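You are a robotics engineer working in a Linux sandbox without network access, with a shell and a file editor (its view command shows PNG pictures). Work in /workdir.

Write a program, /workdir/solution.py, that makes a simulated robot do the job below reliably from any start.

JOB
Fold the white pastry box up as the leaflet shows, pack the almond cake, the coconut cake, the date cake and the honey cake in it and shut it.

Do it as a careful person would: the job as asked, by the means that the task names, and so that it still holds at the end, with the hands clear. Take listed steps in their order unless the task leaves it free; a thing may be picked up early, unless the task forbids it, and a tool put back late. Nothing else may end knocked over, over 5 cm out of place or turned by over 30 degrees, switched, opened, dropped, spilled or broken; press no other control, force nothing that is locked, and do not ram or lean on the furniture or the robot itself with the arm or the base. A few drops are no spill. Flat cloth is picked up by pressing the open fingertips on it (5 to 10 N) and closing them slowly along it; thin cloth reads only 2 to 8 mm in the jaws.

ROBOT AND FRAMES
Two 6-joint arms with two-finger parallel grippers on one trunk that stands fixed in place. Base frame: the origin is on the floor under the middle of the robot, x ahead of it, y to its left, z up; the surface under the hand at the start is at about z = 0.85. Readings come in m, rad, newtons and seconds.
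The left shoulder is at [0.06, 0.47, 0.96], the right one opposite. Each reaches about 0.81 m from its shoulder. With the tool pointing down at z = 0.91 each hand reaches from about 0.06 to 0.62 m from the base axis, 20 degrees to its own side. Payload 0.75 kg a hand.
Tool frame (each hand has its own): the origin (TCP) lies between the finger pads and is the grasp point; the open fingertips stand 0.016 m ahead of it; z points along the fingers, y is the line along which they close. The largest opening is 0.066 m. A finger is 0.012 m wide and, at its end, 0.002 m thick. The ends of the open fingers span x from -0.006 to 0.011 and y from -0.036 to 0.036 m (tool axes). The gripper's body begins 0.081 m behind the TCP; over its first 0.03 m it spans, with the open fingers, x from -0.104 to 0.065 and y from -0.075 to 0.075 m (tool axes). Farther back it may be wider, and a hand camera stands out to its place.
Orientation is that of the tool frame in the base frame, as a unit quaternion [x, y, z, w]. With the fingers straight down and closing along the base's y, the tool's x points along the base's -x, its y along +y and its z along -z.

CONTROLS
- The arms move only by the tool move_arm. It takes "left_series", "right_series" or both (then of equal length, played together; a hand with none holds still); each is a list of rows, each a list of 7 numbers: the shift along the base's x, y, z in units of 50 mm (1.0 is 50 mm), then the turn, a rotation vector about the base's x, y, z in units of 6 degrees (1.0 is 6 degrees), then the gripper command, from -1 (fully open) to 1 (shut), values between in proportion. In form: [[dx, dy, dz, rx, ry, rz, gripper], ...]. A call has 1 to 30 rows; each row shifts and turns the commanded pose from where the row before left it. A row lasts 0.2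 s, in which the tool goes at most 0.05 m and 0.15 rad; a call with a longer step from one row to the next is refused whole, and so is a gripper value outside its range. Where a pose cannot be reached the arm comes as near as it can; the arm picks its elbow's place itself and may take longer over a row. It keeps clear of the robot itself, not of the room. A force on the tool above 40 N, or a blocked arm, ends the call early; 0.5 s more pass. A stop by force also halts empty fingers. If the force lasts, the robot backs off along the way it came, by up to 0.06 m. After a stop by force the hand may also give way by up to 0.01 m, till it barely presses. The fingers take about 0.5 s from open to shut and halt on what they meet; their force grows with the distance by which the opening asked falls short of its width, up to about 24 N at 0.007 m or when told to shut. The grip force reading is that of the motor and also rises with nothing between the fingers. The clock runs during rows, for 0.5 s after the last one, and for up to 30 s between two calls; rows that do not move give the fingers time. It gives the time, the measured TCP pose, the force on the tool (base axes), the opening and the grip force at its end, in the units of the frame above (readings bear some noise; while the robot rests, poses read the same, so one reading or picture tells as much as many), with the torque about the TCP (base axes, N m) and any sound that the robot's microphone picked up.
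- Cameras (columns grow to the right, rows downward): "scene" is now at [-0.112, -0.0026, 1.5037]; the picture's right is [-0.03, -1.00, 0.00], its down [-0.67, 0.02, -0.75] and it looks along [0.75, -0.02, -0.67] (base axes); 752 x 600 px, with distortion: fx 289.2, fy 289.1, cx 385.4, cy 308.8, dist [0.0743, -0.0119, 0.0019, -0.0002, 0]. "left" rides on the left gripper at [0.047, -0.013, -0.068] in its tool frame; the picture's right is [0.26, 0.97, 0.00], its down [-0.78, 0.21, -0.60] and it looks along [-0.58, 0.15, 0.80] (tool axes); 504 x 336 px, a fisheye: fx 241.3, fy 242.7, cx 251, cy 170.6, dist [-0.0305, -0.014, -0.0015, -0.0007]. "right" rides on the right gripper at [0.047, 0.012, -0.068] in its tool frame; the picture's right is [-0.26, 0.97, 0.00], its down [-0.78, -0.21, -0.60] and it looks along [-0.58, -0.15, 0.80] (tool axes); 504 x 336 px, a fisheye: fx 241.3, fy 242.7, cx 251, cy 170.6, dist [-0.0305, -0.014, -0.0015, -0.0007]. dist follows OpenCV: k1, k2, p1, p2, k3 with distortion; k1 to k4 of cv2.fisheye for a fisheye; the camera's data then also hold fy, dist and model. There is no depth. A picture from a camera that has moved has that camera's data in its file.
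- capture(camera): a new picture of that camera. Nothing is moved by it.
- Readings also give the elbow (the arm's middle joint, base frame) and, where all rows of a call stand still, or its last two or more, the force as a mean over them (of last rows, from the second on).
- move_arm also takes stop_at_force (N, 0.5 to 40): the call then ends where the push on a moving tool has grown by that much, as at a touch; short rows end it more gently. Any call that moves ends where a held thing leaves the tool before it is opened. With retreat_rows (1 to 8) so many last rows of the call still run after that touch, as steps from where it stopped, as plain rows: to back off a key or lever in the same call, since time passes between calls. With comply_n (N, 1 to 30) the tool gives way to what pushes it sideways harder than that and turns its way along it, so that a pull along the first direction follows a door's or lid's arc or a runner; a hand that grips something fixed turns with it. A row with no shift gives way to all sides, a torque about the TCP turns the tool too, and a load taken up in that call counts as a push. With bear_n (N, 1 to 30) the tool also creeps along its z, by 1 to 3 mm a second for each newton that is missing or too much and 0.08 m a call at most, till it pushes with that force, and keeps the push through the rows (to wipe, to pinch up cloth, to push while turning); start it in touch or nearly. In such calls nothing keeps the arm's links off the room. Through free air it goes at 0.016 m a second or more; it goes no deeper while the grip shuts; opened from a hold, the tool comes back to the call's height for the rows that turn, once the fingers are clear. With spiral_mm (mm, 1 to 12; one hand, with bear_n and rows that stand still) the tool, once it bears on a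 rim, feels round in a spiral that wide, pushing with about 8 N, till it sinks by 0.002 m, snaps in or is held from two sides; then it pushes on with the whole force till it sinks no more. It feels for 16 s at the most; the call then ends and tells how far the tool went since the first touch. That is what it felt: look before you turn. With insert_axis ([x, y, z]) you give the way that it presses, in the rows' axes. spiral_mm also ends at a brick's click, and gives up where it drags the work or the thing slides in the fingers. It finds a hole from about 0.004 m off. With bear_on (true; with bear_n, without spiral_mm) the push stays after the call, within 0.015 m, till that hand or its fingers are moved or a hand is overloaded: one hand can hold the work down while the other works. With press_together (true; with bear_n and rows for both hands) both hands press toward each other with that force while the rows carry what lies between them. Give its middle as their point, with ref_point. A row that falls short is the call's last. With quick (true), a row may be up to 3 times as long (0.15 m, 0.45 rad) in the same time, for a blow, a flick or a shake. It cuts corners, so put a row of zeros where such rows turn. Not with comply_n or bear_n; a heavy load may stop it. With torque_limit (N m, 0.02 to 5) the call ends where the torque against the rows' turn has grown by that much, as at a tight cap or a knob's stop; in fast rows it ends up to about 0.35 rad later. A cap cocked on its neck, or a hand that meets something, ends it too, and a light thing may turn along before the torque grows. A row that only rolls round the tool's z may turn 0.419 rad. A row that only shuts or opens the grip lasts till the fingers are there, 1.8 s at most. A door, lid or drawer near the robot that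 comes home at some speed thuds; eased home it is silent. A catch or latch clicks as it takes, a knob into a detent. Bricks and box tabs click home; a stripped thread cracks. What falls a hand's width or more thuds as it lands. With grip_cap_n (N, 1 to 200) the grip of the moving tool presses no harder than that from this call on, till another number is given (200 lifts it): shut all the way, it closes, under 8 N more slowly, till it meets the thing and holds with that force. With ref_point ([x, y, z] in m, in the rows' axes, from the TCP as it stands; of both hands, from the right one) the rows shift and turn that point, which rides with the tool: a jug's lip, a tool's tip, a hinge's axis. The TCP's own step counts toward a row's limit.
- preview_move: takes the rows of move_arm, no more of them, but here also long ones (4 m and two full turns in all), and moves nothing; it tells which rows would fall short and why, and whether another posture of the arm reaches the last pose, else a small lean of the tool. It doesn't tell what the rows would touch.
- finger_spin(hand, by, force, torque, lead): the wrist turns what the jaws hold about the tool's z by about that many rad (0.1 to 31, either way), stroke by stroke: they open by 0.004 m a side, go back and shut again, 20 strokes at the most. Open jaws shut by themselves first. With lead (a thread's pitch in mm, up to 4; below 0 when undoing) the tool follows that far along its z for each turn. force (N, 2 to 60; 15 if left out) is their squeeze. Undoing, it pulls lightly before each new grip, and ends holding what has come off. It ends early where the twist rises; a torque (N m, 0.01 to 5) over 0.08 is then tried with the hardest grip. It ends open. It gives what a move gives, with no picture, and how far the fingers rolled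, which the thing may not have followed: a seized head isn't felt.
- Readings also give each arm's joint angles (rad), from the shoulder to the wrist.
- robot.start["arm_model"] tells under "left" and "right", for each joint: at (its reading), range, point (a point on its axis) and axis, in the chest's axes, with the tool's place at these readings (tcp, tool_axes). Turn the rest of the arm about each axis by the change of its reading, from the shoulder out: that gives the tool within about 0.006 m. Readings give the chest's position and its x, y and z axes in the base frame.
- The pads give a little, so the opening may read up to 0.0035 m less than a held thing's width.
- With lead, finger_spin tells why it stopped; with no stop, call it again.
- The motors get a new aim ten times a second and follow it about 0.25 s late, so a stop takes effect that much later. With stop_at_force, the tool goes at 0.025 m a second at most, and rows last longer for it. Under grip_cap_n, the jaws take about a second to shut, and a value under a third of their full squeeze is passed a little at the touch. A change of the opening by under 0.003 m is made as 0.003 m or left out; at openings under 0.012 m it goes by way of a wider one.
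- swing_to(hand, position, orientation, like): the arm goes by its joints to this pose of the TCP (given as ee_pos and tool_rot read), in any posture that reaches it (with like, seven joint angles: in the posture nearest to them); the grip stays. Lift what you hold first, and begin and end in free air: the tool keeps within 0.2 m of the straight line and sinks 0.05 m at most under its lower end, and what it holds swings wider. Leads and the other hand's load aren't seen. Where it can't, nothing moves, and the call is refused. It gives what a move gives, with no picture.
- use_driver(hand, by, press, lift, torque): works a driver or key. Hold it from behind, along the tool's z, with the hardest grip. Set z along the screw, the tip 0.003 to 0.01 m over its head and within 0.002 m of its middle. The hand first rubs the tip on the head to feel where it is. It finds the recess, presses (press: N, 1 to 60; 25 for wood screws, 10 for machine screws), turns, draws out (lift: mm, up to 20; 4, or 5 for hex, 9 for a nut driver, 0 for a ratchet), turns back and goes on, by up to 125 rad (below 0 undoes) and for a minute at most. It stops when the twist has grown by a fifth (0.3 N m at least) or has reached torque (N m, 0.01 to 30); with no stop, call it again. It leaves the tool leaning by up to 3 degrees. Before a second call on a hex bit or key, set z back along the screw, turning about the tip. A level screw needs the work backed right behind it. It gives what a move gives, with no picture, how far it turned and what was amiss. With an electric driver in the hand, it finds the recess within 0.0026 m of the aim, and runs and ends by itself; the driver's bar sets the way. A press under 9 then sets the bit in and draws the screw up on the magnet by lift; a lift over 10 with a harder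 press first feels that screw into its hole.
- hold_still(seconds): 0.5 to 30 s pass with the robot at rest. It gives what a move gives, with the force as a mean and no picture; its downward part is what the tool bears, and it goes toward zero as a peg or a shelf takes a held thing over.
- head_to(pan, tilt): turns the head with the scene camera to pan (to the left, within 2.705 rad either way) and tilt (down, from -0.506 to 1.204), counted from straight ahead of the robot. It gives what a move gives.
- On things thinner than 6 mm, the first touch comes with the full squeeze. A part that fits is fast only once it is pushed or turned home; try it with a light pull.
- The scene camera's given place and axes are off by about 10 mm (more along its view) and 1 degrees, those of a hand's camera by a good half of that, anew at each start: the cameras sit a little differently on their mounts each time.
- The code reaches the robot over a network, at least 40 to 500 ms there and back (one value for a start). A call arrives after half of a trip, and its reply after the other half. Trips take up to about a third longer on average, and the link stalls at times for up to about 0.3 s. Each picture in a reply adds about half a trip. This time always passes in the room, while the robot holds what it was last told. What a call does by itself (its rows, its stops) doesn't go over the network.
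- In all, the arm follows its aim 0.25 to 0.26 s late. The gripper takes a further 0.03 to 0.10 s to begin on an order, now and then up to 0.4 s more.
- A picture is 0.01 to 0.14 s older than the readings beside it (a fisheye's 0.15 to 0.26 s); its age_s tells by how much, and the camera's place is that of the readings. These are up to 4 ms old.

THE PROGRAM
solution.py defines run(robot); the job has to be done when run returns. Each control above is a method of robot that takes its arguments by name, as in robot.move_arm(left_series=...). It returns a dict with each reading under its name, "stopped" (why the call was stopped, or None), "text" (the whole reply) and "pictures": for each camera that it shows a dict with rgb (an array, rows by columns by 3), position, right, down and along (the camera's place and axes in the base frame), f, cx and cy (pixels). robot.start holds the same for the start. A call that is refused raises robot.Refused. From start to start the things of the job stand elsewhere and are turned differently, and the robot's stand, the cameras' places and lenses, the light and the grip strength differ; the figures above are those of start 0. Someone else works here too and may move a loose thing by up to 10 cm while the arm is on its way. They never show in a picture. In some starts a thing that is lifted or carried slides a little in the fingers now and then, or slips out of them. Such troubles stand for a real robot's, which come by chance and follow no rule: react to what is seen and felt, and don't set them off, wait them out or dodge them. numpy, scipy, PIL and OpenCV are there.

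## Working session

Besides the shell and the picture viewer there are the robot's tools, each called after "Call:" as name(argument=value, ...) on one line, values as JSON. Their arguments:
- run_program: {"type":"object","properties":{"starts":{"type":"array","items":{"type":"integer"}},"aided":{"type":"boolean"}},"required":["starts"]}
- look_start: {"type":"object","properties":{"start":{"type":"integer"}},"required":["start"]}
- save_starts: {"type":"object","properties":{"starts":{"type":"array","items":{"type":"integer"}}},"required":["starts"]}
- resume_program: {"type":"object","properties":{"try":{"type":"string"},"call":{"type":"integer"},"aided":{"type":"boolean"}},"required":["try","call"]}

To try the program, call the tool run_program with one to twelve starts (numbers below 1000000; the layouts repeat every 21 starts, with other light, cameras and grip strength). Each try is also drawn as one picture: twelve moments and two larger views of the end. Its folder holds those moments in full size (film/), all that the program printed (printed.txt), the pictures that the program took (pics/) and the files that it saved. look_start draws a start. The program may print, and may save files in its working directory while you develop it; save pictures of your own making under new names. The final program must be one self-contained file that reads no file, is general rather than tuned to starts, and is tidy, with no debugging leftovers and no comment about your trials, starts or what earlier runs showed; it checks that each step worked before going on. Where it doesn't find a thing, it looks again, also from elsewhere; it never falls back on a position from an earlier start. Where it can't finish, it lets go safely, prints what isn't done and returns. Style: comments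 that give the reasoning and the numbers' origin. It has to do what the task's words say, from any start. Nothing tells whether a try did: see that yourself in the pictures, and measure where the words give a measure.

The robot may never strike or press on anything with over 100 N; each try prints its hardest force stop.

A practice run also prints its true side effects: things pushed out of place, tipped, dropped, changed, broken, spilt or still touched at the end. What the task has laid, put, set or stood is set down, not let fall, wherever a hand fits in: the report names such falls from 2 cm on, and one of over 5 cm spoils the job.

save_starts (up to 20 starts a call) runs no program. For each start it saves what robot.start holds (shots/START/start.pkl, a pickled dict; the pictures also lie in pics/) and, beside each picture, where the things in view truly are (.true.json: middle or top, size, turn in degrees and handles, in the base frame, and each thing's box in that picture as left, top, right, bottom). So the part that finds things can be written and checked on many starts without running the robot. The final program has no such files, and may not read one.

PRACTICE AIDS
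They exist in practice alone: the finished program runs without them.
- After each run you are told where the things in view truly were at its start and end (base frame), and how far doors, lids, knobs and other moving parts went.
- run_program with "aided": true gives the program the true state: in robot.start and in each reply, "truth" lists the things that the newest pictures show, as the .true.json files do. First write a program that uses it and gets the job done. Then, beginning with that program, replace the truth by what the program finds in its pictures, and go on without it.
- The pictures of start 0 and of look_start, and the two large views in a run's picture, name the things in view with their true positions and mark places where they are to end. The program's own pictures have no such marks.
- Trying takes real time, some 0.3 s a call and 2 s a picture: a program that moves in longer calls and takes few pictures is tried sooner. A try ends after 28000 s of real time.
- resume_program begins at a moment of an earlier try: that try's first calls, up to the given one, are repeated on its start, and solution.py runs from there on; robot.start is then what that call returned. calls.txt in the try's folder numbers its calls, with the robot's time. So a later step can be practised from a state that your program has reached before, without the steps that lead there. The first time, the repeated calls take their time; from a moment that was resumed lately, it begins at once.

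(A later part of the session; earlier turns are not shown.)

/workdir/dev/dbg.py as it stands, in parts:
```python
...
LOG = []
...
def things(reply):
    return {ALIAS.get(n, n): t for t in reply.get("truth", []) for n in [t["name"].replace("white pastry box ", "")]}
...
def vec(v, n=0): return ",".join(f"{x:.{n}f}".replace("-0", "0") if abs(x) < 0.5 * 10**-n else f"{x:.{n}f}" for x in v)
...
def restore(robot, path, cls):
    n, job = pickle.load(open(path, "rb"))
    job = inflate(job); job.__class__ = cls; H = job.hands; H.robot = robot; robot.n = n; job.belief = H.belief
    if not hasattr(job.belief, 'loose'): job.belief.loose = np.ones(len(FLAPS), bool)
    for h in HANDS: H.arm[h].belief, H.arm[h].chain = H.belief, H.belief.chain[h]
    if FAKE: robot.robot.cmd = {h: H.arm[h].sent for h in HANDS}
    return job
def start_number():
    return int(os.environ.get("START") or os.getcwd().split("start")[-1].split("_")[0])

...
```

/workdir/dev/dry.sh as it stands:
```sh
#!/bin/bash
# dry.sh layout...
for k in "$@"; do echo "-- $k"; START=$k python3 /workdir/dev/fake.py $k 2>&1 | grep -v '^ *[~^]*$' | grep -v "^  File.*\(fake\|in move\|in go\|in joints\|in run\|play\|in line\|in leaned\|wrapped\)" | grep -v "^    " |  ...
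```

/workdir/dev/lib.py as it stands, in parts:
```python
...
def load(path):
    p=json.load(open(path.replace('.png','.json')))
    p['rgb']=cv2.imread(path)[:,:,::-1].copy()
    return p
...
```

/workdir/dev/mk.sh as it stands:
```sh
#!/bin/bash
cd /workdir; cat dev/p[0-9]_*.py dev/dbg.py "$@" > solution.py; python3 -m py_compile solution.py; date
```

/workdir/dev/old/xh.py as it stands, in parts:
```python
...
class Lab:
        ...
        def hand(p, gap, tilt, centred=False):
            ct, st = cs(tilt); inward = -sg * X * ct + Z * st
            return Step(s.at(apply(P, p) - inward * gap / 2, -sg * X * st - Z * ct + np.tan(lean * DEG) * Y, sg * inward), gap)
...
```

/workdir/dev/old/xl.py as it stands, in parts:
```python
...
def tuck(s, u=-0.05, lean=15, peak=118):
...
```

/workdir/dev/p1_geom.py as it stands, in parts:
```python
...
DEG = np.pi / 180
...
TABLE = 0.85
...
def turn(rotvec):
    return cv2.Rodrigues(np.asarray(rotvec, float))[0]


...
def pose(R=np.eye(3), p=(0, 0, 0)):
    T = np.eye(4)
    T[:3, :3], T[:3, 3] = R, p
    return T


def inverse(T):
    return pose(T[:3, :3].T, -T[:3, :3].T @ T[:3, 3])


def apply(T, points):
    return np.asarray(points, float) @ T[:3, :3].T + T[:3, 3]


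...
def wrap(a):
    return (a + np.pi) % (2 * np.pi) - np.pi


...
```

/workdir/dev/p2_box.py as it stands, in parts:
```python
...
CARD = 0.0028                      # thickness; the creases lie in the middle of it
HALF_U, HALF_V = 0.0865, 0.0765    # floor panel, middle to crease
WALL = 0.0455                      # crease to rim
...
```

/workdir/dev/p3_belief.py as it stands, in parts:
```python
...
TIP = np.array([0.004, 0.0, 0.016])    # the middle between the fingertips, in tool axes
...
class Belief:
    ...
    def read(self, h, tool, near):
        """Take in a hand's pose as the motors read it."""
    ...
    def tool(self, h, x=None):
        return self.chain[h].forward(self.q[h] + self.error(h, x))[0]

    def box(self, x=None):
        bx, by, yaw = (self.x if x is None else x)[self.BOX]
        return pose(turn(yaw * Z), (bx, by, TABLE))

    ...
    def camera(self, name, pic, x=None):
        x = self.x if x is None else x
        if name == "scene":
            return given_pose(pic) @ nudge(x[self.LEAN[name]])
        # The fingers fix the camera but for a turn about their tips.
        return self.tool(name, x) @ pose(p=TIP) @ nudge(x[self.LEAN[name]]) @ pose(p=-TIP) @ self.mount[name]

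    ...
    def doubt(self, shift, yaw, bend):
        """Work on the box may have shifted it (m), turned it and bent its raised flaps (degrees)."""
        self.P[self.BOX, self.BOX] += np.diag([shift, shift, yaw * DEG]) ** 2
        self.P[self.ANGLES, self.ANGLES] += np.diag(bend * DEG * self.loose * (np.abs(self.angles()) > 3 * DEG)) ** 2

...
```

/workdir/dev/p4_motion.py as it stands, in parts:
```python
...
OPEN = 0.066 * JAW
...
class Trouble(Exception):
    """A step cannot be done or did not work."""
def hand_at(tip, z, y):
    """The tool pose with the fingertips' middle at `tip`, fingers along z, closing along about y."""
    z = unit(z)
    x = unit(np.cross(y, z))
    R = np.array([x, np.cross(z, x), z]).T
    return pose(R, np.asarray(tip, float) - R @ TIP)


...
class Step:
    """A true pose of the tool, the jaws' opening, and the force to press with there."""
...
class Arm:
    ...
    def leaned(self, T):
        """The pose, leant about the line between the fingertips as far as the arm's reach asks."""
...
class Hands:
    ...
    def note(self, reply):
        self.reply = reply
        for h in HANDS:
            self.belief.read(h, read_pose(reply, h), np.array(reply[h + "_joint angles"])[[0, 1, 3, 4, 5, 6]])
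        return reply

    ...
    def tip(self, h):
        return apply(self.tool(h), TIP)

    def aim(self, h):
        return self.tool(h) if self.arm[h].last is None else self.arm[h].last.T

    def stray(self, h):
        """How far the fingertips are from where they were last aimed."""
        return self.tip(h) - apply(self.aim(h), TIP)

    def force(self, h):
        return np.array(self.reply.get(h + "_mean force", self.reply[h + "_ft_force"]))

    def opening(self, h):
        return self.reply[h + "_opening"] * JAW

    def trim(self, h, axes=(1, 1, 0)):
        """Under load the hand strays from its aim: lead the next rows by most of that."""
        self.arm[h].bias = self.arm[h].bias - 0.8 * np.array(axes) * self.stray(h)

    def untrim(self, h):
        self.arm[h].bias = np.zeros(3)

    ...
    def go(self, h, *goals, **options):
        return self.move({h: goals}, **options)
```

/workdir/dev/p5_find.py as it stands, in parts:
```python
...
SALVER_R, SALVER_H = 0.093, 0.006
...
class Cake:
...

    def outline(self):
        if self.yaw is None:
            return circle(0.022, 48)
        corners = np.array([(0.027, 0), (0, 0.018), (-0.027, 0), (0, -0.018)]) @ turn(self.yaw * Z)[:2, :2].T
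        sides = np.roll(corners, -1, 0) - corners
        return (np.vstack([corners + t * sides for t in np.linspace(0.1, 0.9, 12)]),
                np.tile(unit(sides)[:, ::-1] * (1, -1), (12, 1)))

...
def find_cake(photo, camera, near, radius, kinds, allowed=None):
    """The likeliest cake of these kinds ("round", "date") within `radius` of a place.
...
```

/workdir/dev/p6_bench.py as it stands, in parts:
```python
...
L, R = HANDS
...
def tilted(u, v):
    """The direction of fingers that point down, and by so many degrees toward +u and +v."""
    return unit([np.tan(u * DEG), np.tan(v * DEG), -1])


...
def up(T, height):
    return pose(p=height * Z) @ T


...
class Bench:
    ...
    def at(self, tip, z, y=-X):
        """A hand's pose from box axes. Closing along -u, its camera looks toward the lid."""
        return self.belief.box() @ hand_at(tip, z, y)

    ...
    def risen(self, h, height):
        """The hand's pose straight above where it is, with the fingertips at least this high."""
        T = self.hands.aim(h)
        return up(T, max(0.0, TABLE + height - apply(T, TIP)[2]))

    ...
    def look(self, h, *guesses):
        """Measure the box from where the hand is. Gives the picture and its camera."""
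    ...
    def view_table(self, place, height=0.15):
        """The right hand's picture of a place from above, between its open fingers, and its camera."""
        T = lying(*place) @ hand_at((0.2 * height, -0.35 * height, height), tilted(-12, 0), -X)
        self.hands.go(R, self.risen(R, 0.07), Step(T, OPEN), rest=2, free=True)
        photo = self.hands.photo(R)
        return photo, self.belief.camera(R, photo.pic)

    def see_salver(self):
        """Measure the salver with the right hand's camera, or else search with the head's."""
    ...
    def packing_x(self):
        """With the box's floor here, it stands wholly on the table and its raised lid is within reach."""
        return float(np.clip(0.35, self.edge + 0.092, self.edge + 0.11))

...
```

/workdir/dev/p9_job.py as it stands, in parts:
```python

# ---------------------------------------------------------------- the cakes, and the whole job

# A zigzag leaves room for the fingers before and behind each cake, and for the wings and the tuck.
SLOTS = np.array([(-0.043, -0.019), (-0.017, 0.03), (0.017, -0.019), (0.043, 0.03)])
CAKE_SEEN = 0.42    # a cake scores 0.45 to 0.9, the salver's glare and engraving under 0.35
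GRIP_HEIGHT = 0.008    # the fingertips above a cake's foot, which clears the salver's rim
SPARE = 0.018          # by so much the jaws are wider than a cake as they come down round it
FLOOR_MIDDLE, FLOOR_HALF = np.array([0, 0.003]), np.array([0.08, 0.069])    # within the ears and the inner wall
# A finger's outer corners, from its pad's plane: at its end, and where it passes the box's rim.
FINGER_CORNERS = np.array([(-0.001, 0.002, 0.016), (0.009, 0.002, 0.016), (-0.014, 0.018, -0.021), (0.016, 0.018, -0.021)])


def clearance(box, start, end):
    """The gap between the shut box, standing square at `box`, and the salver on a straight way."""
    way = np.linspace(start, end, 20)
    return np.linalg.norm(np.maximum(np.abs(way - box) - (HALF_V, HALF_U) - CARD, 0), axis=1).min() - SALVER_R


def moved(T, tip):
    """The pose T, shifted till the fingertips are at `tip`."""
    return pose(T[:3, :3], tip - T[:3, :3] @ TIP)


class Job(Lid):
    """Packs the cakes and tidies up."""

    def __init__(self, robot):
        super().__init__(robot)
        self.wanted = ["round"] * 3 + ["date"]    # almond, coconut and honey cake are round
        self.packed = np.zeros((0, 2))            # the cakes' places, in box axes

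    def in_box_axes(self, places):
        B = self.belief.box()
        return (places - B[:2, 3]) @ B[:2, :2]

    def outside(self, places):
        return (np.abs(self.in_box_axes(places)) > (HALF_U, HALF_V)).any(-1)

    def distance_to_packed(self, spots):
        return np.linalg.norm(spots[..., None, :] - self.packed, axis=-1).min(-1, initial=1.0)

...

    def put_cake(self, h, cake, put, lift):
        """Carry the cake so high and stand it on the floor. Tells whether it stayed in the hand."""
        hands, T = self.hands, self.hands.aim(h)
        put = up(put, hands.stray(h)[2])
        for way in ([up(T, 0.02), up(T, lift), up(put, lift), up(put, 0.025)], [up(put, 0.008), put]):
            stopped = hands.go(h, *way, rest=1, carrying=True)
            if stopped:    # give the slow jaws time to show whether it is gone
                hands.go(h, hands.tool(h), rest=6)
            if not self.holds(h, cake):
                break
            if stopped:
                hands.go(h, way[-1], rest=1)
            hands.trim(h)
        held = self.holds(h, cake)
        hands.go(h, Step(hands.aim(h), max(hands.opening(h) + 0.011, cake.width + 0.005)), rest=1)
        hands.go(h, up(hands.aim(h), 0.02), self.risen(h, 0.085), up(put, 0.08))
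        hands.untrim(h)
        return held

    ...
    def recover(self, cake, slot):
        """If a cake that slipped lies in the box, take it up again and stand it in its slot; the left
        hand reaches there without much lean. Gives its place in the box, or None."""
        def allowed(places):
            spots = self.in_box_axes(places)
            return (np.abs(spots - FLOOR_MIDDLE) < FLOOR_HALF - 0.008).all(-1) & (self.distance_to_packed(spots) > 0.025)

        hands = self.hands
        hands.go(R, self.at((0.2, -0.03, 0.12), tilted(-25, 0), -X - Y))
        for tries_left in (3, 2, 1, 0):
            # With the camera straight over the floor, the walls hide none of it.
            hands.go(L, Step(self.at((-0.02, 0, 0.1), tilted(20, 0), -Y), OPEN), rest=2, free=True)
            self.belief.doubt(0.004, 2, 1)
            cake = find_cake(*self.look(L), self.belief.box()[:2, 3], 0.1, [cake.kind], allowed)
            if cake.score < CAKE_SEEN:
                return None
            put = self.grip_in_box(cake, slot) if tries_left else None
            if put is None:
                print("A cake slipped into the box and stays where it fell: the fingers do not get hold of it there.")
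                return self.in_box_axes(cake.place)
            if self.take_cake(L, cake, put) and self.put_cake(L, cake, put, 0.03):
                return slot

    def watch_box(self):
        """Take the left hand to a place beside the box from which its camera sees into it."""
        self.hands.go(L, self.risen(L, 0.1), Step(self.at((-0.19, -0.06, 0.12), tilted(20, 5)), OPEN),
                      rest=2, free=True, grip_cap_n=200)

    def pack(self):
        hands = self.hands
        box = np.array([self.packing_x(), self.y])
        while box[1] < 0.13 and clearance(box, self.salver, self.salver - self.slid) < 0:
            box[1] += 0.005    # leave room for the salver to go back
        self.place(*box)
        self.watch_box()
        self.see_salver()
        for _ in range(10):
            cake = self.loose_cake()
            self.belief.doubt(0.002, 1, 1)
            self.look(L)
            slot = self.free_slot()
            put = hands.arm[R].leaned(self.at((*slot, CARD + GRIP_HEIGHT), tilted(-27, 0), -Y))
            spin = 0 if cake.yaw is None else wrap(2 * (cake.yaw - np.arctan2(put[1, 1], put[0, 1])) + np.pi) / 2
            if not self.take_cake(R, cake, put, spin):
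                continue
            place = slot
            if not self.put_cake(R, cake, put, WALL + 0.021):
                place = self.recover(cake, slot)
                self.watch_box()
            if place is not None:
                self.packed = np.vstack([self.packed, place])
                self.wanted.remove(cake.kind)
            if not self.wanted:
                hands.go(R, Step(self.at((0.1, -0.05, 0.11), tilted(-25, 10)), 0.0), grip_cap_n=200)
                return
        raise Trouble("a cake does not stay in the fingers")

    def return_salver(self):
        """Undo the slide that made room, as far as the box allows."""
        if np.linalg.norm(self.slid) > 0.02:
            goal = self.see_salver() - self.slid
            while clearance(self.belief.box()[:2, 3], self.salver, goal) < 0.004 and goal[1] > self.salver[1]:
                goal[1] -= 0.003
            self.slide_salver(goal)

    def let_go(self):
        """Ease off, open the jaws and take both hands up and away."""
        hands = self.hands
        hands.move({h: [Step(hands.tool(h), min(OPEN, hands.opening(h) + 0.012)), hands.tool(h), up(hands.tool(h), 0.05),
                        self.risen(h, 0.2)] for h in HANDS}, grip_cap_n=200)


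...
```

Call:
resume_program(try="061_start81", call=167, aided=true)

```text
start 81: the program ran to its end; ended at 575 s after 117 calls; force stops 0; side effects: coconut cake was dropped, not set down; honey cake was dropped, not set down; coconut cake was let fall 6 cm into its place; honey cake was let fall 6 cm into its place; picture: runs/066_start81/film.png
truly, at the start (base frame, m): white pastry box middle [0.369, 0.182, 0.851], turned -122.0 degrees; almond cake middle [0.434, -0.144, 0.864], turned 76.0 degrees; white pastry box inside top [0.37, 0.182, 0.853], turned -122.0 degrees; coconut cake middle [0.391, -0.072, 0.864], turned -14.0 degrees; date cake middle [0.362, -0.187, 0.863], turned -14.0 degrees; honey cake middle [0.319, -0.115, 0.863], turned 76.0 degrees; white pastry box right side middle [0.31, 0.09, 0.851], turned to 0.0 degrees (shut 90.0, open 0.0); white pastry box front wall middle [0.285, 0.236, 0.851], turned to -0.0 degrees (shut 90.0, open 0.0); white pastry box right front ear middle [0.225, 0.145, 0.851], turned to -0.0 degrees (shut 90.0, open 0.0); cake salver middle [0.376, -0.13, 0.853], turned 31.0 degrees; white pastry box wall top middle [0.263, 0.25, 0.851], turned to -0.0 degrees (shut 90.0, open 0.0); white pastry box right back ear middle [0.394, 0.038, 0.851], turned to 0.0 degrees (shut 90.0, open 0.0); white pastry box back wall middle [0.453, 0.129, 0.851], turned to -0.0 degrees (shut 90.0, open 0.0); white pastry box inner wall middle [0.242, 0.263, 0.851], turned to -0.0 degrees (shut 90.0, open 0.0); white pastry box left side middle [0.428, 0.275, 0.851], turned to 0.0 degrees (shut 90.0, open 0.0); white pastry box left front ear middle [0.342, 0.329, 0.851], turned to -0.0 degrees (shut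 90.0, open 0.0)
truly, at the end (base frame, m): white pastry box middle [0.331, 0.111, 0.851], turned -90.0 degrees; white pastry box inside top [0.333, 0.111, 0.853], turned -90.0 degrees; white pastry box wall top middle [0.258, 0.111, 0.897], turned to 89.8 degrees (shut 90.0, open 0.0); white pastry box lid flap middle [0.266, 0.111, 0.88], turned to 87.3 degrees (shut 90.0, open 0.0); white pastry box front wall middle [0.254, 0.111, 0.874], turned to 89.3 degrees (shut 90.0, open 0.0); white pastry box inner wall middle [0.262, 0.111, 0.874], turned to 89.3 degrees (shut 90.0, open 0.0); white pastry box lid middle [0.338, 0.111, 0.897], turned to 92.1 degrees (shut 90.0, open 0.0); white pastry box left side middle [0.331, 0.198, 0.874], turned to 89.8 degrees (shut 90.0, open 0.0); cake salver middle [0.383, -0.125, 0.853], turned 33.0 degrees; white pastry box right lid wing middle [0.335, 0.032, 0.88], turned to 98.0 degrees (shut 90.0, open 0.0); white pastry box right side middle [0.331, 0.025, 0.874], turned to 90.4 degrees (shut 90.0, open 0.0); white pastry box back wall middle [0.409, 0.111, 0.874], turned to 87.2 degrees (shut 90.0, open 0.0); orange half middle [0.595, -0.325, 0.868], turned 84.0 degrees; orange half middle [0.593, -0.409, 0.868], turned 85.0 degrees; orange half middle [0.68, -0.324, 0.868], turned 88.0 degrees; orange middle [0.551, -0.5, 0.886]
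truly, parts that move: white pastry box right side turns from 90 (shut) to 0 (open) degrees: 0 at the start, 0 to 90.6 on the way, 90.4 at the end; white pastry box front wall turns from 90 (shut) to 0 (open) degrees: -0 at the start, -0 to 89.4 on the way, 89.3 at the end; white pastry box right front ear turns from 90 (shut) to 0 (open) degrees: -0 at the start, -0 to -0 on the way, -0 at the end; white pastry box wall top turns from 90 (shut) to 0 (open) degrees: -0 at the start, -0 to 90.4 on the way, 89.8 at the end; white pastry box right back ear turns from 90 (shut) to 0 (open) degrees: 0 at the start, 0 to 90.1 on the way, 89.4 at the end; white pastry box back wall turns from 90 (shut) to 0 (open) degrees: -0 at the start, -0 to 90.5 on the way, 87.2 at the end; white pastry box inner wall turns from 90 (shut) to 0 (open) degrees: -0 at the start, -0 to 89.3 on the way, 89.3 at the end; white pastry box left side turns from 90 (shut) to 0 (open) degrees: 0 at the start, 0 to 89.8 on the way, 89.8 at the end
DONE
```

```bash
cd /workdir && for r in 065_start76 066_start81; do echo $r; sed '/view_lid/,$d' runs/$r/out.txt | grep -E "in box|cake [0-9]|see left|put_cake:21|put_cake:1885 L|STOP|TROUBLE|DONE" | sed 's/ off .* op / op /' | cut -c1-100 | head -60; done
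```

```text
065_start76
  (168) see left 0.66 0.1s err -3,-3,-1 to 86/90 in 93/89 lw 95/90
  (172) see left 0.70 0.1s err -2,-5,-1 to 86/90 in 93/89 lw 95/90
  (177) cake 0.89 105 date err -6,-5 yaw -74.0
  (178) see left 0.57 2.9s err -2,-6,0 to 86/90 in 93/89 lw 94/90
  (180) cake 0.85 110 date err -4,-9 yaw -74.0
[183 447s] put_cake:2174 R 139,0,21 op 32.1 | dat=318,-103,874  
[184 450s] put_cake:2175 R 140,-1,20 op 68.3 | dat=318,-103,859  
[185 452s] put_cake:2176 R -43,-23,94 op 68.3 |   
  (188) see left 0.60 0.1s err -4,-7,0 to 86/90 in 93/89 lw 94/90
  (188) cake 0.46 115 date err 42,186 yaw -90.0
  in box at -54,42 none
  (191) cake 0.72  almo err -4,-9
  (192) see left 0.59 0.1s err -3,-7,0 to 86/90 in 93/89 lw 94/90
  (194) cake 0.80  almo err -7,-11
[197 486s] put_cake:2174 R 54,17,79 op 37.8 | alm=335,-17,933 li=23  
[198 488s] put_cake:2175 R 54,18,79 op 67.8 | alm=336,-17,863  
[199 490s] put_cake:2176 R -44,-23,95 op 67.8 |   
  (202) see left 0.59 0.1s err -4,-7,0 to 86/90 in 93/89 lw 94/90
  (202) cake 0.80  almo err -3,-1
  in box at 47,17 closing 175 lean 0
  (204) cake 0.58  almo err -5,-3
[207 509s] put_cake:1885 L -46,-19,19 op 40.0 | alm=301,79,875  
[208 511s] put_cake:1885 L -42,-16,6 op 40.3 | alm=303,76,863  
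  (213) cake 0.73  hone err -8,-6
  (214) see left 0.59 0.1s err -3,-7,0 to 86/90 in 93/89 lw 94/90
  (216) cake 0.51  hone err -5,-10
[219 538s] put_cake:2174 R 28,-37,79 op 39.0 | hon=281,12,932  
[220 540s] put_cake:2175 R 27,-37,80 op 67.8 | hon=282,12,862  
[221 541s] put_cake:2176 R 18,-17,93 op 67.8 |   
  (224) see left 0.59 0.1s err -4,-7,0 to 86/90 in 93/89 lw 94/90
  (224) cake 0.72  hone err -1,-5
  in box at 24,-35 closing 95 lean 0
  (226) cake 0.68  hone err -5,-4
[229 562s] put_cake:1885 L 15,-16,29 op 39.0 | hon=305,20,887  
[230 564s] put_cake:1885 L 15,-16,4 op 39.0 | hon=305,19,862  
  (235) cake 0.72  coco err -4,-6
  (236) see left 0.60 0.1s err -3,-7,0 to 86/90 in 93/89 lw 94/90
  (238) cake 0.75  coco err -7,-11
[241 589s] put_cake:2174 R 281,117,74 op 24.8 | coc=430,-241,864  STOP in row 3 (right hand): the he
[242 592s] put_cake:2174 R 148,28,23 op 0.5 |   
[243 594s] put_cake:2175 R 149,29,22 op 67.8 |   
[244 596s] put_cake:2176 R 41,28,95 op 67.8 |   
  (247) see left 0.59 0.1s err -4,-7,0 to 86/90 in 93/89 lw 94/90
  (247) cake 0.30  hone err 31,-39
  (250) cake 0.82  coco err -4,-5
  (251) see left 0.59 0.1s err -2,-7,0 to 86/90 in 93/89 lw 94/90
  (253) cake 0.73  coco err -5,-9
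066_start81
  (169) see left 0.71 0.1s err -2,-3,-1 to 86/90 in 93/89 lw 96/91
  (173) see left 0.75 0.1s err -1,-6,-1 to 86/90 in 93/89 lw 96/91
  (178) cake 0.84 165 date err -6,-3 yaw -12.0
  (179) see left 0.60 0.1s err -2,-6,-1 to 86/90 in 93/89 lw 96/91
  (181) cake 0.90 170 date err -4,-4 yaw -12.0
  (189) cake 0.69  hone err -4,-2
  (190) see left 0.62 0.1s err -2,-6,0 to 86/90 in 93/89 lw 96/91
  (192) cake 0.57  hone err -5,0
[195 404s] put_cake:2174 R 150,-11,24 op 39.5 | hon=322,-49,876  
[196 406s] put_cake:2175 R 150,-11,23 op 68.2 | hon=323,-49,859  
[197 408s] put_cake:2176 R -15,27,96 op 68.2 |   
  (200) see left 0.70 0.1s err -3,-7,0 to 86/90 in 93/89 lw 95/91
  (200) cake 0.38  date err 38,12 yaw -86.0
  (203) cake 0.45  almo err -5,-5
  (204) see left 0.63 0.1s err -2,-7,-1 to 86/90 in 93/89 lw 95/91
  (206) cake 0.62  almo err -4,-3
  (214) cake 0.41  coco err -10,-3
  (216) cake 0.75  hone err -6,-3
  (217) see left 0.63 0.1s err -2,-7,-1 to 86/90 lw 95/91
  (219) cake 0.66  hone err -8,-6
[222 458s] put_cake:2174 R 19,-43,77 op 38.0 | hon=289,85,930  
[223 459s] put_cake:2175 R 19,-42,78 op 67.8 | hon=289,85,862  
[224 460s] put_cake:2176 R 19,-15,91 op 67.8 |   
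  (227) see left 0.72 0.1s err -2,-8,0 to 86/90 in 93/89 lw 95/91
  (227) cake 0.69  hone err -1,-6
  in box at 18,-42 closing 95 lean 0
  (229) cake 0.72  hone err -4,-3
[232 477s] put_cake:1885 L 12,-21,26 op 39.5 | hon=316,91,882  
[233 478s] put_cake:1885 L 18,-16,6 op 39.5 | hon=320,85,862  
  (238) cake 0.38  coco err -10,-3
  (240) cake 0.59  coco err -6,-1
  (241) see left 0.63 0.1s err -2,-6,-1 to 86/90 lw 95/91
  (243) cake 0.59  coco err -6,-6
[246 500s] put_cake:2174 R 50,18,80 op 41.3 | coc=350,57,935  
[247 502s] put_cake:2175 R 50,17,80 op 68.2 | coc=350,56,863 hon=319,88,862  
[248 503s] put_cake:2176 R 47,31,94 op 68.2 |   
  (251) see left 0.73 0.1s err -3,-7,0 to 86/90 in 93/89 lw 96/91
  (251) cake 0.73  coco err -3,-7
  in box at 50,18 closing 5 lean 0
  (253) cake 0.71  coco err 0,-5
[256 522s] put_cake:1885 L 40,31,24 op 39.1 | coc=363,61,881  
[257 524s] put_cake:1885 L 43,32,4 op 37.6 | coc=364,59,863  
```

```bash
cd /workdir && grep -E "^\[(239|240|241|254|255|256|257) " runs/065_start76/out.txt | cut -c1-150; python3 - <<'E'
import pickle,glob,re
import numpy as np
rows=[]
for d in sorted(glob.glob('/workdir/runs/0[4-6]*')):
    try: L=pickle.load(open(d+'/log.pkl','rb'))
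    except Exception: continue
    for i,(n,name,kw,r) in enumerate(L):
        if kw.get('grip_cap_n')==3.5 and 'right_series' in kw and i+1<len(L):
            nx=L[i+1][3]; t=[(np.linalg.norm(np.array(x['centre'][:2])-np.array(r['right_ee_pos'][:2])),x['name']) for x in r.get('truth',[]) if x['name'].endswith(' cake')]
            rows.append((d[-11:],n,min(t)[1][:3] if t else '?',r['right_opening']*1000,r['right_finger_force'],nx['right_opening']*1000,nx['right_finger_force'],nx['stopped']))
print(len(rows))
for k in ('alm','coc','hon','dat'):
    a=np.array([r[3:7] for r in rows if r[2]==k and not r[7]]); print(k,len(a),'open',np.percentile(a[:,0],[0,25,50,75,100]).round(1),'F',np.percentile(a[:,1],[0,25,50,75,100]).round(1),'F after',np.percentile(a[:,3],[0,25,50,75,100]).round(1))
for r in rows:
    if r[7]: print(r[:3],np.round(r[3:7],1),r[7][:50])
E
```

```text
[239 583s] take_cake:1867 R 281,116,13 off -2,-2,1 F 0,0,3 op 63.9 |   
[240 586s] take_cake:1869 R 281,115,11 off -1,-3,-1 F 1,-1,2 op 41.2 | coc=432,-241,864  
[241 589s] put_cake:2174 R 281,117,74 off 131,87,53 F -1,0,-3 op 24.8 | coc=430,-241,864  STOP in row 3 (right hand): the held thing left the tool; th
[254 621s] take_cake:1867 R 276,111,12 off -3,-1,1 F 0,1,2 op 63.5 |   
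[255 625s] take_cake:1869 R 276,109,11 off -2,-2,-1 F 0,-1,2 op 38.5 | coc=426,-239,864  
[256 628s] put_cake:1885 R 40,26,35 off -3,-4,1 F -1,0,3 op 39.2 | coc=346,-3,889  
[257 630s] put_cake:1885 R 42,28,10 off -1,-2,1 F -1,0,2 op 39.2 | coc=348,-5,864  
181
alm 46 open [ 0.  37.3 39.2 40.3 41.5] F [ 0.1  2.2  2.8  3.5 18. ] F after [0.  2.1 2.7 3.9 5. ]
coc 41 open [36.8 39.  39.9 40.6 41.5] F [ 1.1  2.1  2.6  3.  10.8] F after [1.4 2.3 2.7 3.2 4.8]
hon 46 open [ 0.  36.6 38.2 38.6 39.8] F [ 0.   2.2  2.7  3.3 25.7] F after [ 0.1  1.9  2.6  3.3 10.2]
dat 43 open [ 0.  29.9 30.8 31.4 32.3] F [ 1.6  3.   3.6  4.4 25.3] F after [0.1 3.1 3.8 4.5 5.2]
('045_start40', 266, 'coc') [41.5  1.3 33.3  0. ] stopped in row 4 (right hand): the held thing left
('045_start40', 280, 'coc') [38.8  3.  10.5  0.1] stopped in row 4 (right hand): the held thing left
('050_start68', 213, 'alm') [39.3  2.6 22.4  0.1] stopped in row 4 (right hand): the held thing left
('050_start75', 227, 'coc') [36.9  8.4 24.6  0.1] stopped in row 4 (right hand): the held thing left
('065_start76', 240, 'coc') [39.8  2.9 24.   0. ] stopped in row 3 (right hand): the held thing left
```

```bash
cd /workdir && python3 - <<'E'
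s=open('dev/p9_job.py').read()
s=s.replace('''    def put_cake(self, h, cake, put, lift):
        """Carry the cake so high and stand it on the floor. Tells whether it stayed in the hand."""
''','''    def over_wall(self, put):
        """A cake's way into the box: above the rim only to cross it, and there over bare floor."""
        v = max((0.03, -0.02), key=lambda v: self.distance_to_packed(np.array([0.05, v])))
        return [moved(put, apply(self.belief.box(), (u, v, CARD + GRIP_HEIGHT + lift)))
                for u, lift in ((0.125, WALL + 0.013), (0.052, WALL + 0.013), (0.048, WALL + 0.013), (0.045, LIFT))]

    def put_cake(self, h, cake, put, via=()):
        """Carry the cake and stand it on the floor. Tells whether it stayed in the hand."""
''')
s=s.replace("[up(T, 0.02), up(T, lift), up(put, lift), up(put, 0.025)]","[up(T, 0.015), up(T, LIFT), *via, up(put, LIFT), up(put, 0.025)]")
s=s.replace("self.put_cake(L, cake, put, 0.03)","self.put_cake(L, cake, put)").replace("self.put_cake(R, cake, put, WALL + 0.021)","self.put_cake(R, cake, put, self.over_wall(put))")
s=s.replace('''SPARE = 0.018 ''','''LIFT = 0.035           # a cake carried so high clears the others
SPARE = 0.018 ''')
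s=s.replace('''CAKE_SEEN = 0.42    # a cake scores 0.45 to 0.9, the salver's glare and engraving under 0.35
''','''CAKE_SEEN = 0.42       # a cake scores 0.45 to 0.9, the salver's glare and engraving under 0.35
FALLEN_SEEN = 0.55     # in the box a cake scores 0.65 or more, a corner with its shadows up to 0.46
''')
s=s.replace('''            if cake.score < CAKE_SEEN:
                return None''','''            if cake.score < FALLEN_SEEN:
                return None''')
open('dev/p9_job.py','w').write(s)
E
cat > dev/w7.py <<'E'
# practice only: grips round cakes again and again with offsets, to see where the hold is best
import glob
def work(robot):
    job = restore(robot, glob.glob(f"/workdir/runs/061_start{start_number()}/at_*_pack.pkl")[0], Job); hands = job.hands
    job.watch_box(); job.see_salver()
    put = hands.arm[R].leaned(job.at((0, 0, CARD + GRIP_HEIGHT), tilted(-27, 0), -Y))
    for name in ("coconut cake", "almond cake"):
        place = np.array(things(LOG[-1][3])[name]["centre"][:2]) + (-0.005, -0.007)
        for dz, du in [(0, 0), (-3, 0), (3, 0), (-5, 0), (0, -5), (0, 5), (-3, -5), (-3, 5), (-3, 0), (0, 0)]:
            g = lambda p: moved(put, np.r_[p, TABLE + 0.012])
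            hands.go(R, Step(up(g(place) @ pose(p=-0.05 * Z), 0.015), OPEN), rest=2, free=True)
            photo = hands.photo(R); place = find_cake(photo, job.belief.camera(R, photo.pic), place, 0.018, ["round"]).place
            T = pose(p=np.array([0, -du, dz]) / 1000) @ g(place)
            hands.go(R, Step(up(T, 0.03), 0.064), up(T, 0.012), T, rest=1)
            hands.go(R, Step(T, 0.0), rest=5, grip_cap_n=3.5); a = hands.reply; z0 = hands.tip(R)[2]; F = hands.force(R)
            hands.go(R, up(T, 0.012), rest=2); b = hands.reply; z1 = hands.tip(R)[2]
            hands.photo(R); t = things(LOG[-1][3])
            note(f"G {name[:3]} dz {dz} du {du} tip {z0 * 1000 - 850:.0f} F {vec(F)} op {a['right_opening'] * 1000:.1f} {b['right_opening'] * 1000:.1f} grip {a['right_finger_force']} {b['right_finger_force']} rise {(z1 - z0) * 1000:.0f} cake {t[name]['centre'][2] * 1000 - 864:.0f} tilt {t[name].get('tilt')} salver {vec(np.array(t['cake salver']['centre'][:2]) * 1000) if 'cake salver' in t else ''}")
            hands.go(R, T, T, Step(T, 0.056), rest=1); hands.go(R, up(T, 0.04))
        hands.go(R, up(T, 0.08)); job.view_table(job.salver); 
    job.let_go()
E
dev/mk.sh dev/w7.py
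```

```text
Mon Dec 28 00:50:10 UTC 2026
```

Call:
resume_program(try="061_start76", call=166, aided=true)

```text
start 76: the program ran to its end; ended at 736 s after 172 calls; force stops 0; side effects: honey cake broken; picture: runs/067_start76/film.png
truly, at the start (base frame, m): white pastry box middle [0.351, 0.066, 0.851], turned -109.0 degrees; almond cake middle [0.397, -0.317, 0.864], turned 16.0 degrees; white pastry box inside top [0.353, 0.066, 0.853], turned -109.0 degrees; coconut cake middle [0.438, -0.244, 0.864], turned -74.0 degrees; date cake middle [0.324, -0.276, 0.863], turned -74.0 degrees; honey cake middle [0.364, -0.203, 0.863], turned 16.0 degrees; white pastry box right side middle [0.315, -0.037, 0.851], turned to 0.0 degrees (shut 90.0, open 0.0); white pastry box front wall middle [0.257, 0.099, 0.851], turned to -0.0 degrees (shut 90.0, open 0.0); white pastry box right front ear middle [0.219, -0.003, 0.851], turned to -0.0 degrees (shut 90.0, open 0.0); white pastry box wall top middle [0.233, 0.107, 0.851], turned to -0.0 degrees (shut 90.0, open 0.0); white pastry box inner wall middle [0.209, 0.116, 0.851], turned to -0.0 degrees (shut 90.0, open 0.0); white pastry box right back ear middle [0.408, -0.069, 0.851], turned to 0.0 degrees (shut 90.0, open 0.0); white pastry box back wall middle [0.445, 0.034, 0.851], turned to -0.0 degrees (shut 90.0, open 0.0); white pastry box left side middle [0.387, 0.169, 0.851], turned to 0.0 degrees (shut 90.0, open 0.0); white pastry box left front ear middle [0.291, 0.203, 0.851], turned to 0.0 degrees (shut 90.0, open 0.0); cake salver middle [0.381, -0.26, 0.853], turned -29.0 degrees
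truly, at the end (base frame, m): white pastry box middle [0.278, 0.03, 0.851], turned -92.0 degrees; almond cake middle [0.366, -0.312, 0.864], turned 25.0 degrees; white pastry box inside top [0.28, 0.03, 0.853], turned -92.0 degrees; coconut cake middle [0.398, -0.25, 0.864], turned -56.0 degrees; date cake middle [0.324, -0.276, 0.863], turned -74.0 degrees; honey cake middle [0.331, -0.18, 0.864], turned 1.0 degrees; cake salver middle [0.381, -0.26, 0.853], turned -29.0 degrees; white pastry box left side middle [0.281, 0.117, 0.874], turned to 89.3 degrees (shut 90.0, open 0.0); white pastry box left front ear middle [0.207, 0.091, 0.874], turned to 89.6 degrees (shut 90.0, open 0.0); white pastry box wall top middle [0.204, 0.033, 0.897], turned to 90.0 degrees (shut 90.0, open 0.0); white pastry box left lid wing middle [0.429, 0.107, 0.942], turned to 89.6 degrees (shut 90.0, open 0.0); white pastry box left back ear middle [0.352, 0.089, 0.874], turned to 92.2 degrees (shut 90.0, open 0.0); white pastry box inner wall middle [0.208, 0.033, 0.874], turned to 89.1 degrees (shut 90.0, open 0.0); white pastry box front wall middle [0.201, 0.033, 0.874], turned to 89.4 degrees (shut 90.0, open 0.0); white pastry box right lid wing middle [0.424, -0.055, 0.942], turned to 97.5 degrees (shut 90.0, open 0.0); white pastry box right side middle [0.275, -0.056, 0.874], turned to 90.8 degrees (shut 90.0, open 0.0)
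truly, parts that move: white pastry box right side turns from 90 (shut) to 0 (open) degrees: 0 at the start, 0 to 90.8 on the way, 90.8 at the end; white pastry box front wall turns from 90 (shut) to 0 (open) degrees: -0 at the start, -0 to 89.4 on the way, 89.4 at the end; white pastry box right front ear turns from 90 (shut) to 0 (open) degrees: -0 at the start, -0 to 89.6 on the way, 89.6 at the end; white pastry box wall top turns from 90 (shut) to 0 (open) degrees: -0 at the start, -0 to 90 on the way, 90 at the end; white pastry box inner wall turns from 90 (shut) to 0 (open) degrees: -0 at the start, -0 to 89.1 on the way, 89.1 at the end; white pastry box right back ear turns from 90 (shut) to 0 (open) degrees: 0 at the start, 0 to 91.2 on the way, 91.2 at the end; white pastry box back wall turns from 90 (shut) to 0 (open) degrees: -0 at the start, -0 to 28.6 on the way, 28.6 at the end; white pastry box left side turns from 90 (shut) to 0 (open) degrees: 0 at the start, 0 to 89.3 on the way, 89.3 at the end
```

```bash
cd /workdir && grep -h "^G \|TROUBLE" runs/067_start76/out.txt
```

```text
G coc dz 0 du 0 tip 10 F -1,0,2 op 40.3 40.3 grip 2.8 3.0 rise 12 cake 12 tilt 0 salver 381,-260
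G coc dz -3 du 0 tip 8 F 0,-1,2 op 37.4 37.7 grip 0.9 4.5 rise 12 cake 12 tilt 1 salver 381,-260
G coc dz 3 du 0 tip 18 F -3,-1,2 op 13.2 0.0 grip 0.4 14.7 rise 9 cake 0 tilt 0 salver 381,-260
G coc dz -5 du 0 tip 7 F 0,0,2 op 39.4 39.4 grip 3.8 3.9 rise 12 cake 11 tilt 0 salver 381,-260
G coc dz 0 du -5 tip 11 F -1,0,2 op 37.9 38.4 grip 2.5 4.0 rise 11 cake 11 tilt 0 salver 381,-260
G coc dz 0 du 5 tip 12 F 1,0,3 op 38.9 0.0 grip 2.1 18.1 rise 13 cake 0 tilt 0 salver 381,-260
G coc dz -3 du -5 tip 9 F 0,0,1 op 17.8 0.0 grip 0.1 0.1 rise 13 cake 0 tilt 0 salver 381,-260
G coc dz -3 du 5 tip 8 F -1,-1,2 op 0.0 0.0 grip 10.2 9.9 rise 13 cake 0 tilt 0 salver 381,-260
G coc dz -3 du 0 tip 16 F -2,-1,10 op 0.0 0.0 grip 9.7 9.9 rise 6 cake 0 tilt 0 salver 381,-260
G coc dz 0 du 0 tip 11 F -1,-1,4 op 0.0 0.0 grip 26.0 25.6 rise 13 cake 0 tilt 0 salver 381,-260
G alm dz 0 du 0 tip 11 F 1,-0,2 op 40.3 40.3 grip 2.4 2.1 rise 13 cake 12 tilt 0 salver 381,-260
G alm dz -3 du 0 tip 8 F 1,0,2 op 38.9 38.9 grip 4.0 3.0 rise 13 cake 13 tilt 0 salver 381,-260
G alm dz 3 du 0 tip 14 F -1,0,1 op 39.8 40.1 grip 1.6 2.5 rise 15 cake 15 tilt 1 salver 381,-260
G alm dz -5 du 0 tip 5 F -1,0,2 op 36.7 37.4 grip 9.6 4.8 rise 13 cake 13 tilt 0 salver 381,-260
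G alm dz 0 du -5 tip 11 F -1,0,2 op 38.6 38.6 grip 3.5 2.8 rise 13 cake 13 tilt 0 salver 381,-260
G alm dz 0 du 5 tip 11 F 1,0,2 op 37.4 37.9 grip 2.4 3.2 rise 13 cake 13 tilt 0 salver 381,-260
G alm dz -3 du -5 tip 7 F 0,0,2 op 36.5 36.2 grip 10.5 4.5 rise 13 cake 13 tilt 0 salver 381,-260
G alm dz -3 du 5 tip 6 F -1,0,2 op 39.4 39.1 grip 1.4 1.9 rise 14 cake 14 tilt 0 salver 381,-260
G alm dz -3 du 0 tip 6 F 0,0,1 op 38.4 38.4 grip 2.1 2.0 rise 14 cake 14 tilt 0 salver 381,-260
G alm dz 0 du 0 tip 9 F 0,-1,2 op 37.9 37.9 grip 2.9 2.9 rise 13 cake 13 tilt 0 salver 381,-260
```

```bash
cd /workdir && python3 - <<'E'
s=open('dev/p5_find.py').read()
s=s.replace('''    def outline(self):
''','''    def closings(self):
        """The ways to close the jaws on it: on the date cake by a pair of faces or its short diagonal."""
        return np.arange(0, 180, 10) * DEG if self.yaw is None else (self.yaw + np.array([56, 90, 124]) * DEG) % np.pi

    def outline(self):
''')
open('dev/p5_find.py','w').write(s)
s=open('dev/p9_job.py').read()
b=s.index("    def return_salver(self):")
new='''

# ---------------------------------------------------------------- the cakes, and the whole job

# A zigzag leaves room for the fingers before and behind each cake, and for the wings and the tuck.
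SLOTS = np.array([(-0.043, -0.019), (-0.017, 0.03), (0.017, -0.019), (0.043, 0.03)])
CAKE_SEEN = 0.42      # a cake scores 0.45 to 0.9, the salver's glare and engraving under 0.35
FALLEN_SEEN = 0.55    # in the box a cake scores 0.65 or more, a corner with its shadows up to 0.46
WAIST = 0.01          # the domed cakes are widest so high above their foot
LIFT = 0.035          # a cake that is carried so high clears the others
SPARE = 0.018         # by so much the jaws are wider than a cake as they come down round it
FLOOR_MIDDLE, FLOOR_HALF = np.array([0, 0.003]), np.array([0.08, 0.069])    # within ears and inner wall
# A finger's outer corners, from its pad's plane: at its end, and where it passes the box's rim.
FINGER_CORNERS = np.array([(-0.001, 0.002, 0.016), (0.009, 0.002, 0.016), (-0.014, 0.018, -0.021), (0.016, 0.018, -0.021)])


def clearance(box, start, end):
    """The gap between the shut box, standing square at `box`, and the salver on a straight way."""
    way = np.linspace(start, end, 20)
    return np.linalg.norm(np.maximum(np.abs(way - box) - (HALF_V, HALF_U) - CARD, 0), axis=1).min() - SALVER_R


def distance(spots, others):
    """How far each spot is from the nearest of the others."""
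    return np.linalg.norm(spots[..., None, :] - np.reshape(others, (-1, 2)), axis=-1).min(-1, initial=1.0)


def holding(T, foot):
    """The pose, turned as T, that holds a cake standing at `foot`. The fingers reach 6 mm past its
    waist: a dome that is taken higher up squirts out."""
    return pose(T[:3, :3], foot + WAIST * Z - T[:3, :3] @ (TIP - 0.006 * Z))


class Job(Lid):
    """Packs the cakes and tidies up."""

    def __init__(self, robot):
        super().__init__(robot)
        self.wanted = ["round"] * 3 + ["date"]    # almond, coconut and honey cake are round
        self.packed = []                          # the cakes' places, in box axes

    def in_box_axes(self, places):
        B = self.belief.box()
        return (places - B[:2, 3]) @ B[:2, :2]

    def on_floor(self, spot):
        return apply(self.belief.box(), (*spot, CARD))

    def free_slot(self):
        """The next slot; if a fallen cake is in the way of all, the roomiest place."""
        free = SLOTS[distance(SLOTS, self.packed) > 0.048]
        spots = np.mgrid[-0.046:0.047:0.004, -0.022:0.027:0.004].reshape(2, -1).T
        return free[0] if len(free) else spots[distance(spots, self.packed).argmax()]

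    def loose_cakes(self):
        """Cakes that are still to be packed, the clearest first: on the salver, or else round about it."""
        def allowed(places):
            outside = (np.abs(self.in_box_axes(places)) > (HALF_U, HALF_V)).any(-1)
            return outside & (distance(places, [cake.place for cake in cakes]) > 0.035)

        cakes = []
        for shift, radius in (((0, 0), 0.1), ((0, 0), 0.19), ((0, 0.1), 0.15), ((0.08, -0.04), 0.15), ((-0.08, -0.04), 0.15)):
            place = self.salver + shift
            view = self.view_table(place, 0.04 + radius)
            for _ in self.wanted:
                found = find_cake(*view, place, radius, self.wanted, allowed)
                if found.score < CAKE_SEEN:
                    break
                cakes.append(found)
            if cakes:
                return cakes
        raise Trouble("a cake is not to be seen")

    def spin_for(self, put, cake, others):
        """The least turn of the hand from `put` that suits the cake and keeps the fingers off the others."""
        def merit(spin):
            fingers = cake.place + np.outer((1, -1), turn(spin * Z)[:2] @ put[:3, 1]) * (cake.width + SPARE) / 2
            return min(distance(fingers, [other.place for other in others]).min(), 0.036) - 0.003 * abs(spin)

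        return max(wrap(2 * (cake.closings() - np.arctan2(put[1, 1], put[0, 1]))) / 2, key=merit)

    def take_cake(self, h, cake, put, spin=0):
        """Grip a cake with the hand leaning as in `put`, so that it will stand level there."""
        hands = self.hands

        def grip(place, spin):    # the salver's dish is as high as the box's floor, to a millimetre
            return holding(pose(turn(spin * Z)) @ put, np.r_[place, TABLE + 0.0035])

        # A last look from the posture of the grip takes out the arm's errors, and shows if it was moved.
        above = up(grip(cake.place, 0), 0.09)
        hands.go(h, Step(above, OPEN), up(grip(cake.place, spin) @ pose(p=-0.054 * Z), 0.015), rest=2, free=True)
        photo = hands.photo(h)
        seen = find_cake(photo, self.belief.camera(h, photo.pic), cake.place, 0.018, [cake.kind])
        if seen.score > 0.75 * CAKE_SEEN:
            T = grip(seen.place, spin)
            hands.go(h, Step(up(T, 0.033), cake.width + SPARE), up(T, 0.014), T, rest=1)
            if hands.stray(h)[2] < 0.007:    # else a finger stands on something
                hands.go(h, Step(T, 0.0), rest=5, grip_cap_n=3.5)    # cake keeps a dent from 7 N on
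                if self.holds(h, cake):
                    return True
                hands.go(h, Step(T, cake.width + SPARE), T)
            hands.go(h, up(T, 0.06))
        hands.go(h, above)
        return False

    def holds(self, h, cake):
        return cake.width - 0.015 < self.hands.opening(h) < cake.width + 0.008

    def over_wall(self, put):
        """A cake's way into the box: above the rim only to cross it, and there over bare floor."""
        v = max((0.03, -0.02), key=lambda v: distance(np.array([0.05, v]), self.packed))
        return [up(holding(put, self.on_floor((u, v))), lift)
                for u, lift in ((0.125, WALL + 0.013), (0.052, WALL + 0.013), (0.048, WALL + 0.013), (0.045, LIFT))]

    def put_cake(self, h, cake, put, via=()):
        """Carry the cake and stand it on the floor. Tells whether it stayed in the hand."""
        hands, T = self.hands, self.hands.aim(h)
        put = up(put, hands.stray(h)[2])
        for way in ([up(T, 0.015), up(T, LIFT), *via, up(put, LIFT), up(put, 0.025)], [up(put, 0.008), put]):
            stopped = hands.go(h, *way, rest=1, carrying=True)
            if stopped:    # give the slow jaws time to show whether it is gone
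                hands.go(h, hands.tool(h), rest=6)
            if not self.holds(h, cake):
                break
            if stopped:
                hands.go(h, up(hands.tool(h), 0.03), up(put, WALL + 0.02), way[-1], rest=1)
            hands.trim(h)
        held = self.holds(h, cake)
        hands.go(h, Step(hands.aim(h), max(hands.opening(h) + 0.011, cake.width + 0.005)), rest=1)
        hands.go(h, up(hands.aim(h), 0.02), self.risen(h, 0.085), up(put, 0.08))
        hands.untrim(h)
        return held

    def finger_room(self, T, gap):
        """How far fingers that are open so wide stay from the box's walls and the packed cakes."""
        corners = np.vstack([(FINGER_CORNERS + gap / 2 * Y) * (1, side, 1) for side in (1, -1)])
        spots = apply(inverse(self.belief.box()) @ T, corners)[:, :2]
        return min((FLOOR_HALF - np.abs(spots - FLOOR_MIDDLE)).min(), distance(spots[corners[:, 2] > 0], self.packed).min() - 0.02)

    def grip_in_box(self, cake, slot):
        """The left hand's pose at the slot, turned so that the fingers have most room there and round
        a cake that lies in the box. None where they do not fit in."""
        start, arm = np.r_[cake.place, TABLE + CARD], self.hands.arm[L]
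        grips = [(-0.006, None)]    # the light box gives way by that much to a finger's slanting back
        for yaw in cake.closings():
            with contextlib.suppress(Trouble):
                put = arm.leaned(holding(hand_at(start, -Z, turn(yaw * Z) @ X), start))
                put = arm.leaned(holding(put, self.on_floor(slot)))
                room = min(self.finger_room(holding(put, start), cake.width + SPARE), self.finger_room(put, cake.width))
                grips.append((room - 0.02 * (1 + put[2, 2]), put))    # and the less lean the better
        return max(grips, key=itemgetter(0))[1]

    def recover(self, cake, slot):
        """If a cake that slipped lies in the box, take it up again and stand it in its slot; the left
        hand reaches there without much lean. Gives its place in the box, or None."""
        def allowed(places):
            spots = self.in_box_axes(places)
            return (np.abs(spots - FLOOR_MIDDLE) < FLOOR_HALF - 0.008).all(-1) & (distance(spots, self.packed) > 0.025)

        hands = self.hands
        hands.go(R, self.at((0.2, -0.03, 0.12), tilted(-25, 0), -X - Y))
        for tries_left in (3, 2, 1, 0):
            # With the camera straight over the floor, the walls hide none of it.
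            hands.go(L, Step(self.at((-0.02, 0, 0.1), tilted(20, 0), -Y), OPEN), rest=2, free=True)
            self.belief.doubt(0.004, 2, 1)
            cake = find_cake(*self.look(L), self.belief.box()[:2, 3], 0.1, [cake.kind], allowed)
            if cake.score < FALLEN_SEEN:
                return None
            put = self.grip_in_box(cake, slot) if tries_left else None
            if put is None:
                print("A cake slipped into the box and stays where it fell: the fingers do not get hold of it there.")
                return self.in_box_axes(cake.place)
            if self.take_cake(L, cake, put) and self.put_cake(L, cake, put):
                return slot

    def watch_box(self):
        """Take the left hand to a place beside the box from which its camera sees into it."""
        self.hands.go(L, self.risen(L, 0.1), Step(self.at((-0.19, -0.06, 0.12), tilted(20, 5)), OPEN),
                      rest=2, free=True, grip_cap_n=200)

    def pack(self):
        hands = self.hands
        box = np.array([self.packing_x(), self.y])
        while box[1] < 0.13 and clearance(box, self.salver, self.salver - self.slid) < 0:
            box[1] += 0.005    # leave room for the salver to go back
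        self.place(*box)
        self.watch_box()
        self.see_salver()
        for _ in range(12):
            cake, *others = self.loose_cakes()
            self.belief.doubt(0.002, 1, 1)
            self.look(L)
            slot = self.free_slot()
            put = hands.arm[R].leaned(holding(self.at((0, 0, 0), tilted(-27, 0), -Y), self.on_floor(slot)))
            if not self.take_cake(R, cake, put, self.spin_for(put, cake, others)):
                continue
            if not self.put_cake(R, cake, put, self.over_wall(put)):
                slot = self.recover(cake, slot)
                self.watch_box()
            if slot is not None:
                self.packed.append(slot)
                self.wanted.remove(cake.kind)
            if not self.wanted:
                hands.go(R, Step(self.at((0.1, -0.05, 0.11), tilted(-25, 10)), 0.0), grip_cap_n=200)
                return
        raise Trouble("a cake does not stay in the fingers")

'''
open('dev/p9_job.py','w').write(new+s[b:])
E
cat > dev/w8.py <<'E'
import glob
def work(robot):
    job = restore(robot, sorted(glob.glob(f"/workdir/runs/0[56]*_start{start_number()}/at_*_pack.pkl"))[-1], Job); job.packed = []
    try:
        job.pack(); job.view_table(job.belief.box()[:2, 3]); note("DONE"); print("DONE")
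    finally:
        job.let_go()
E
dev/mk.sh dev/w8.py; dev/dry.sh 13 18 2>&1 | tail -n 12; dev/mk.sh dev/w8.py
```

```text
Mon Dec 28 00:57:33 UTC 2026
-- 13
Traceback (most recent call last):
  File "/workdir/solution.py", line 2196, in work
IndexError: list index out of range
-- 18
Traceback (most recent call last):
  File "/workdir/solution.py", line 2196, in work
IndexError: list index out of range
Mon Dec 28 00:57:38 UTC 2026
```

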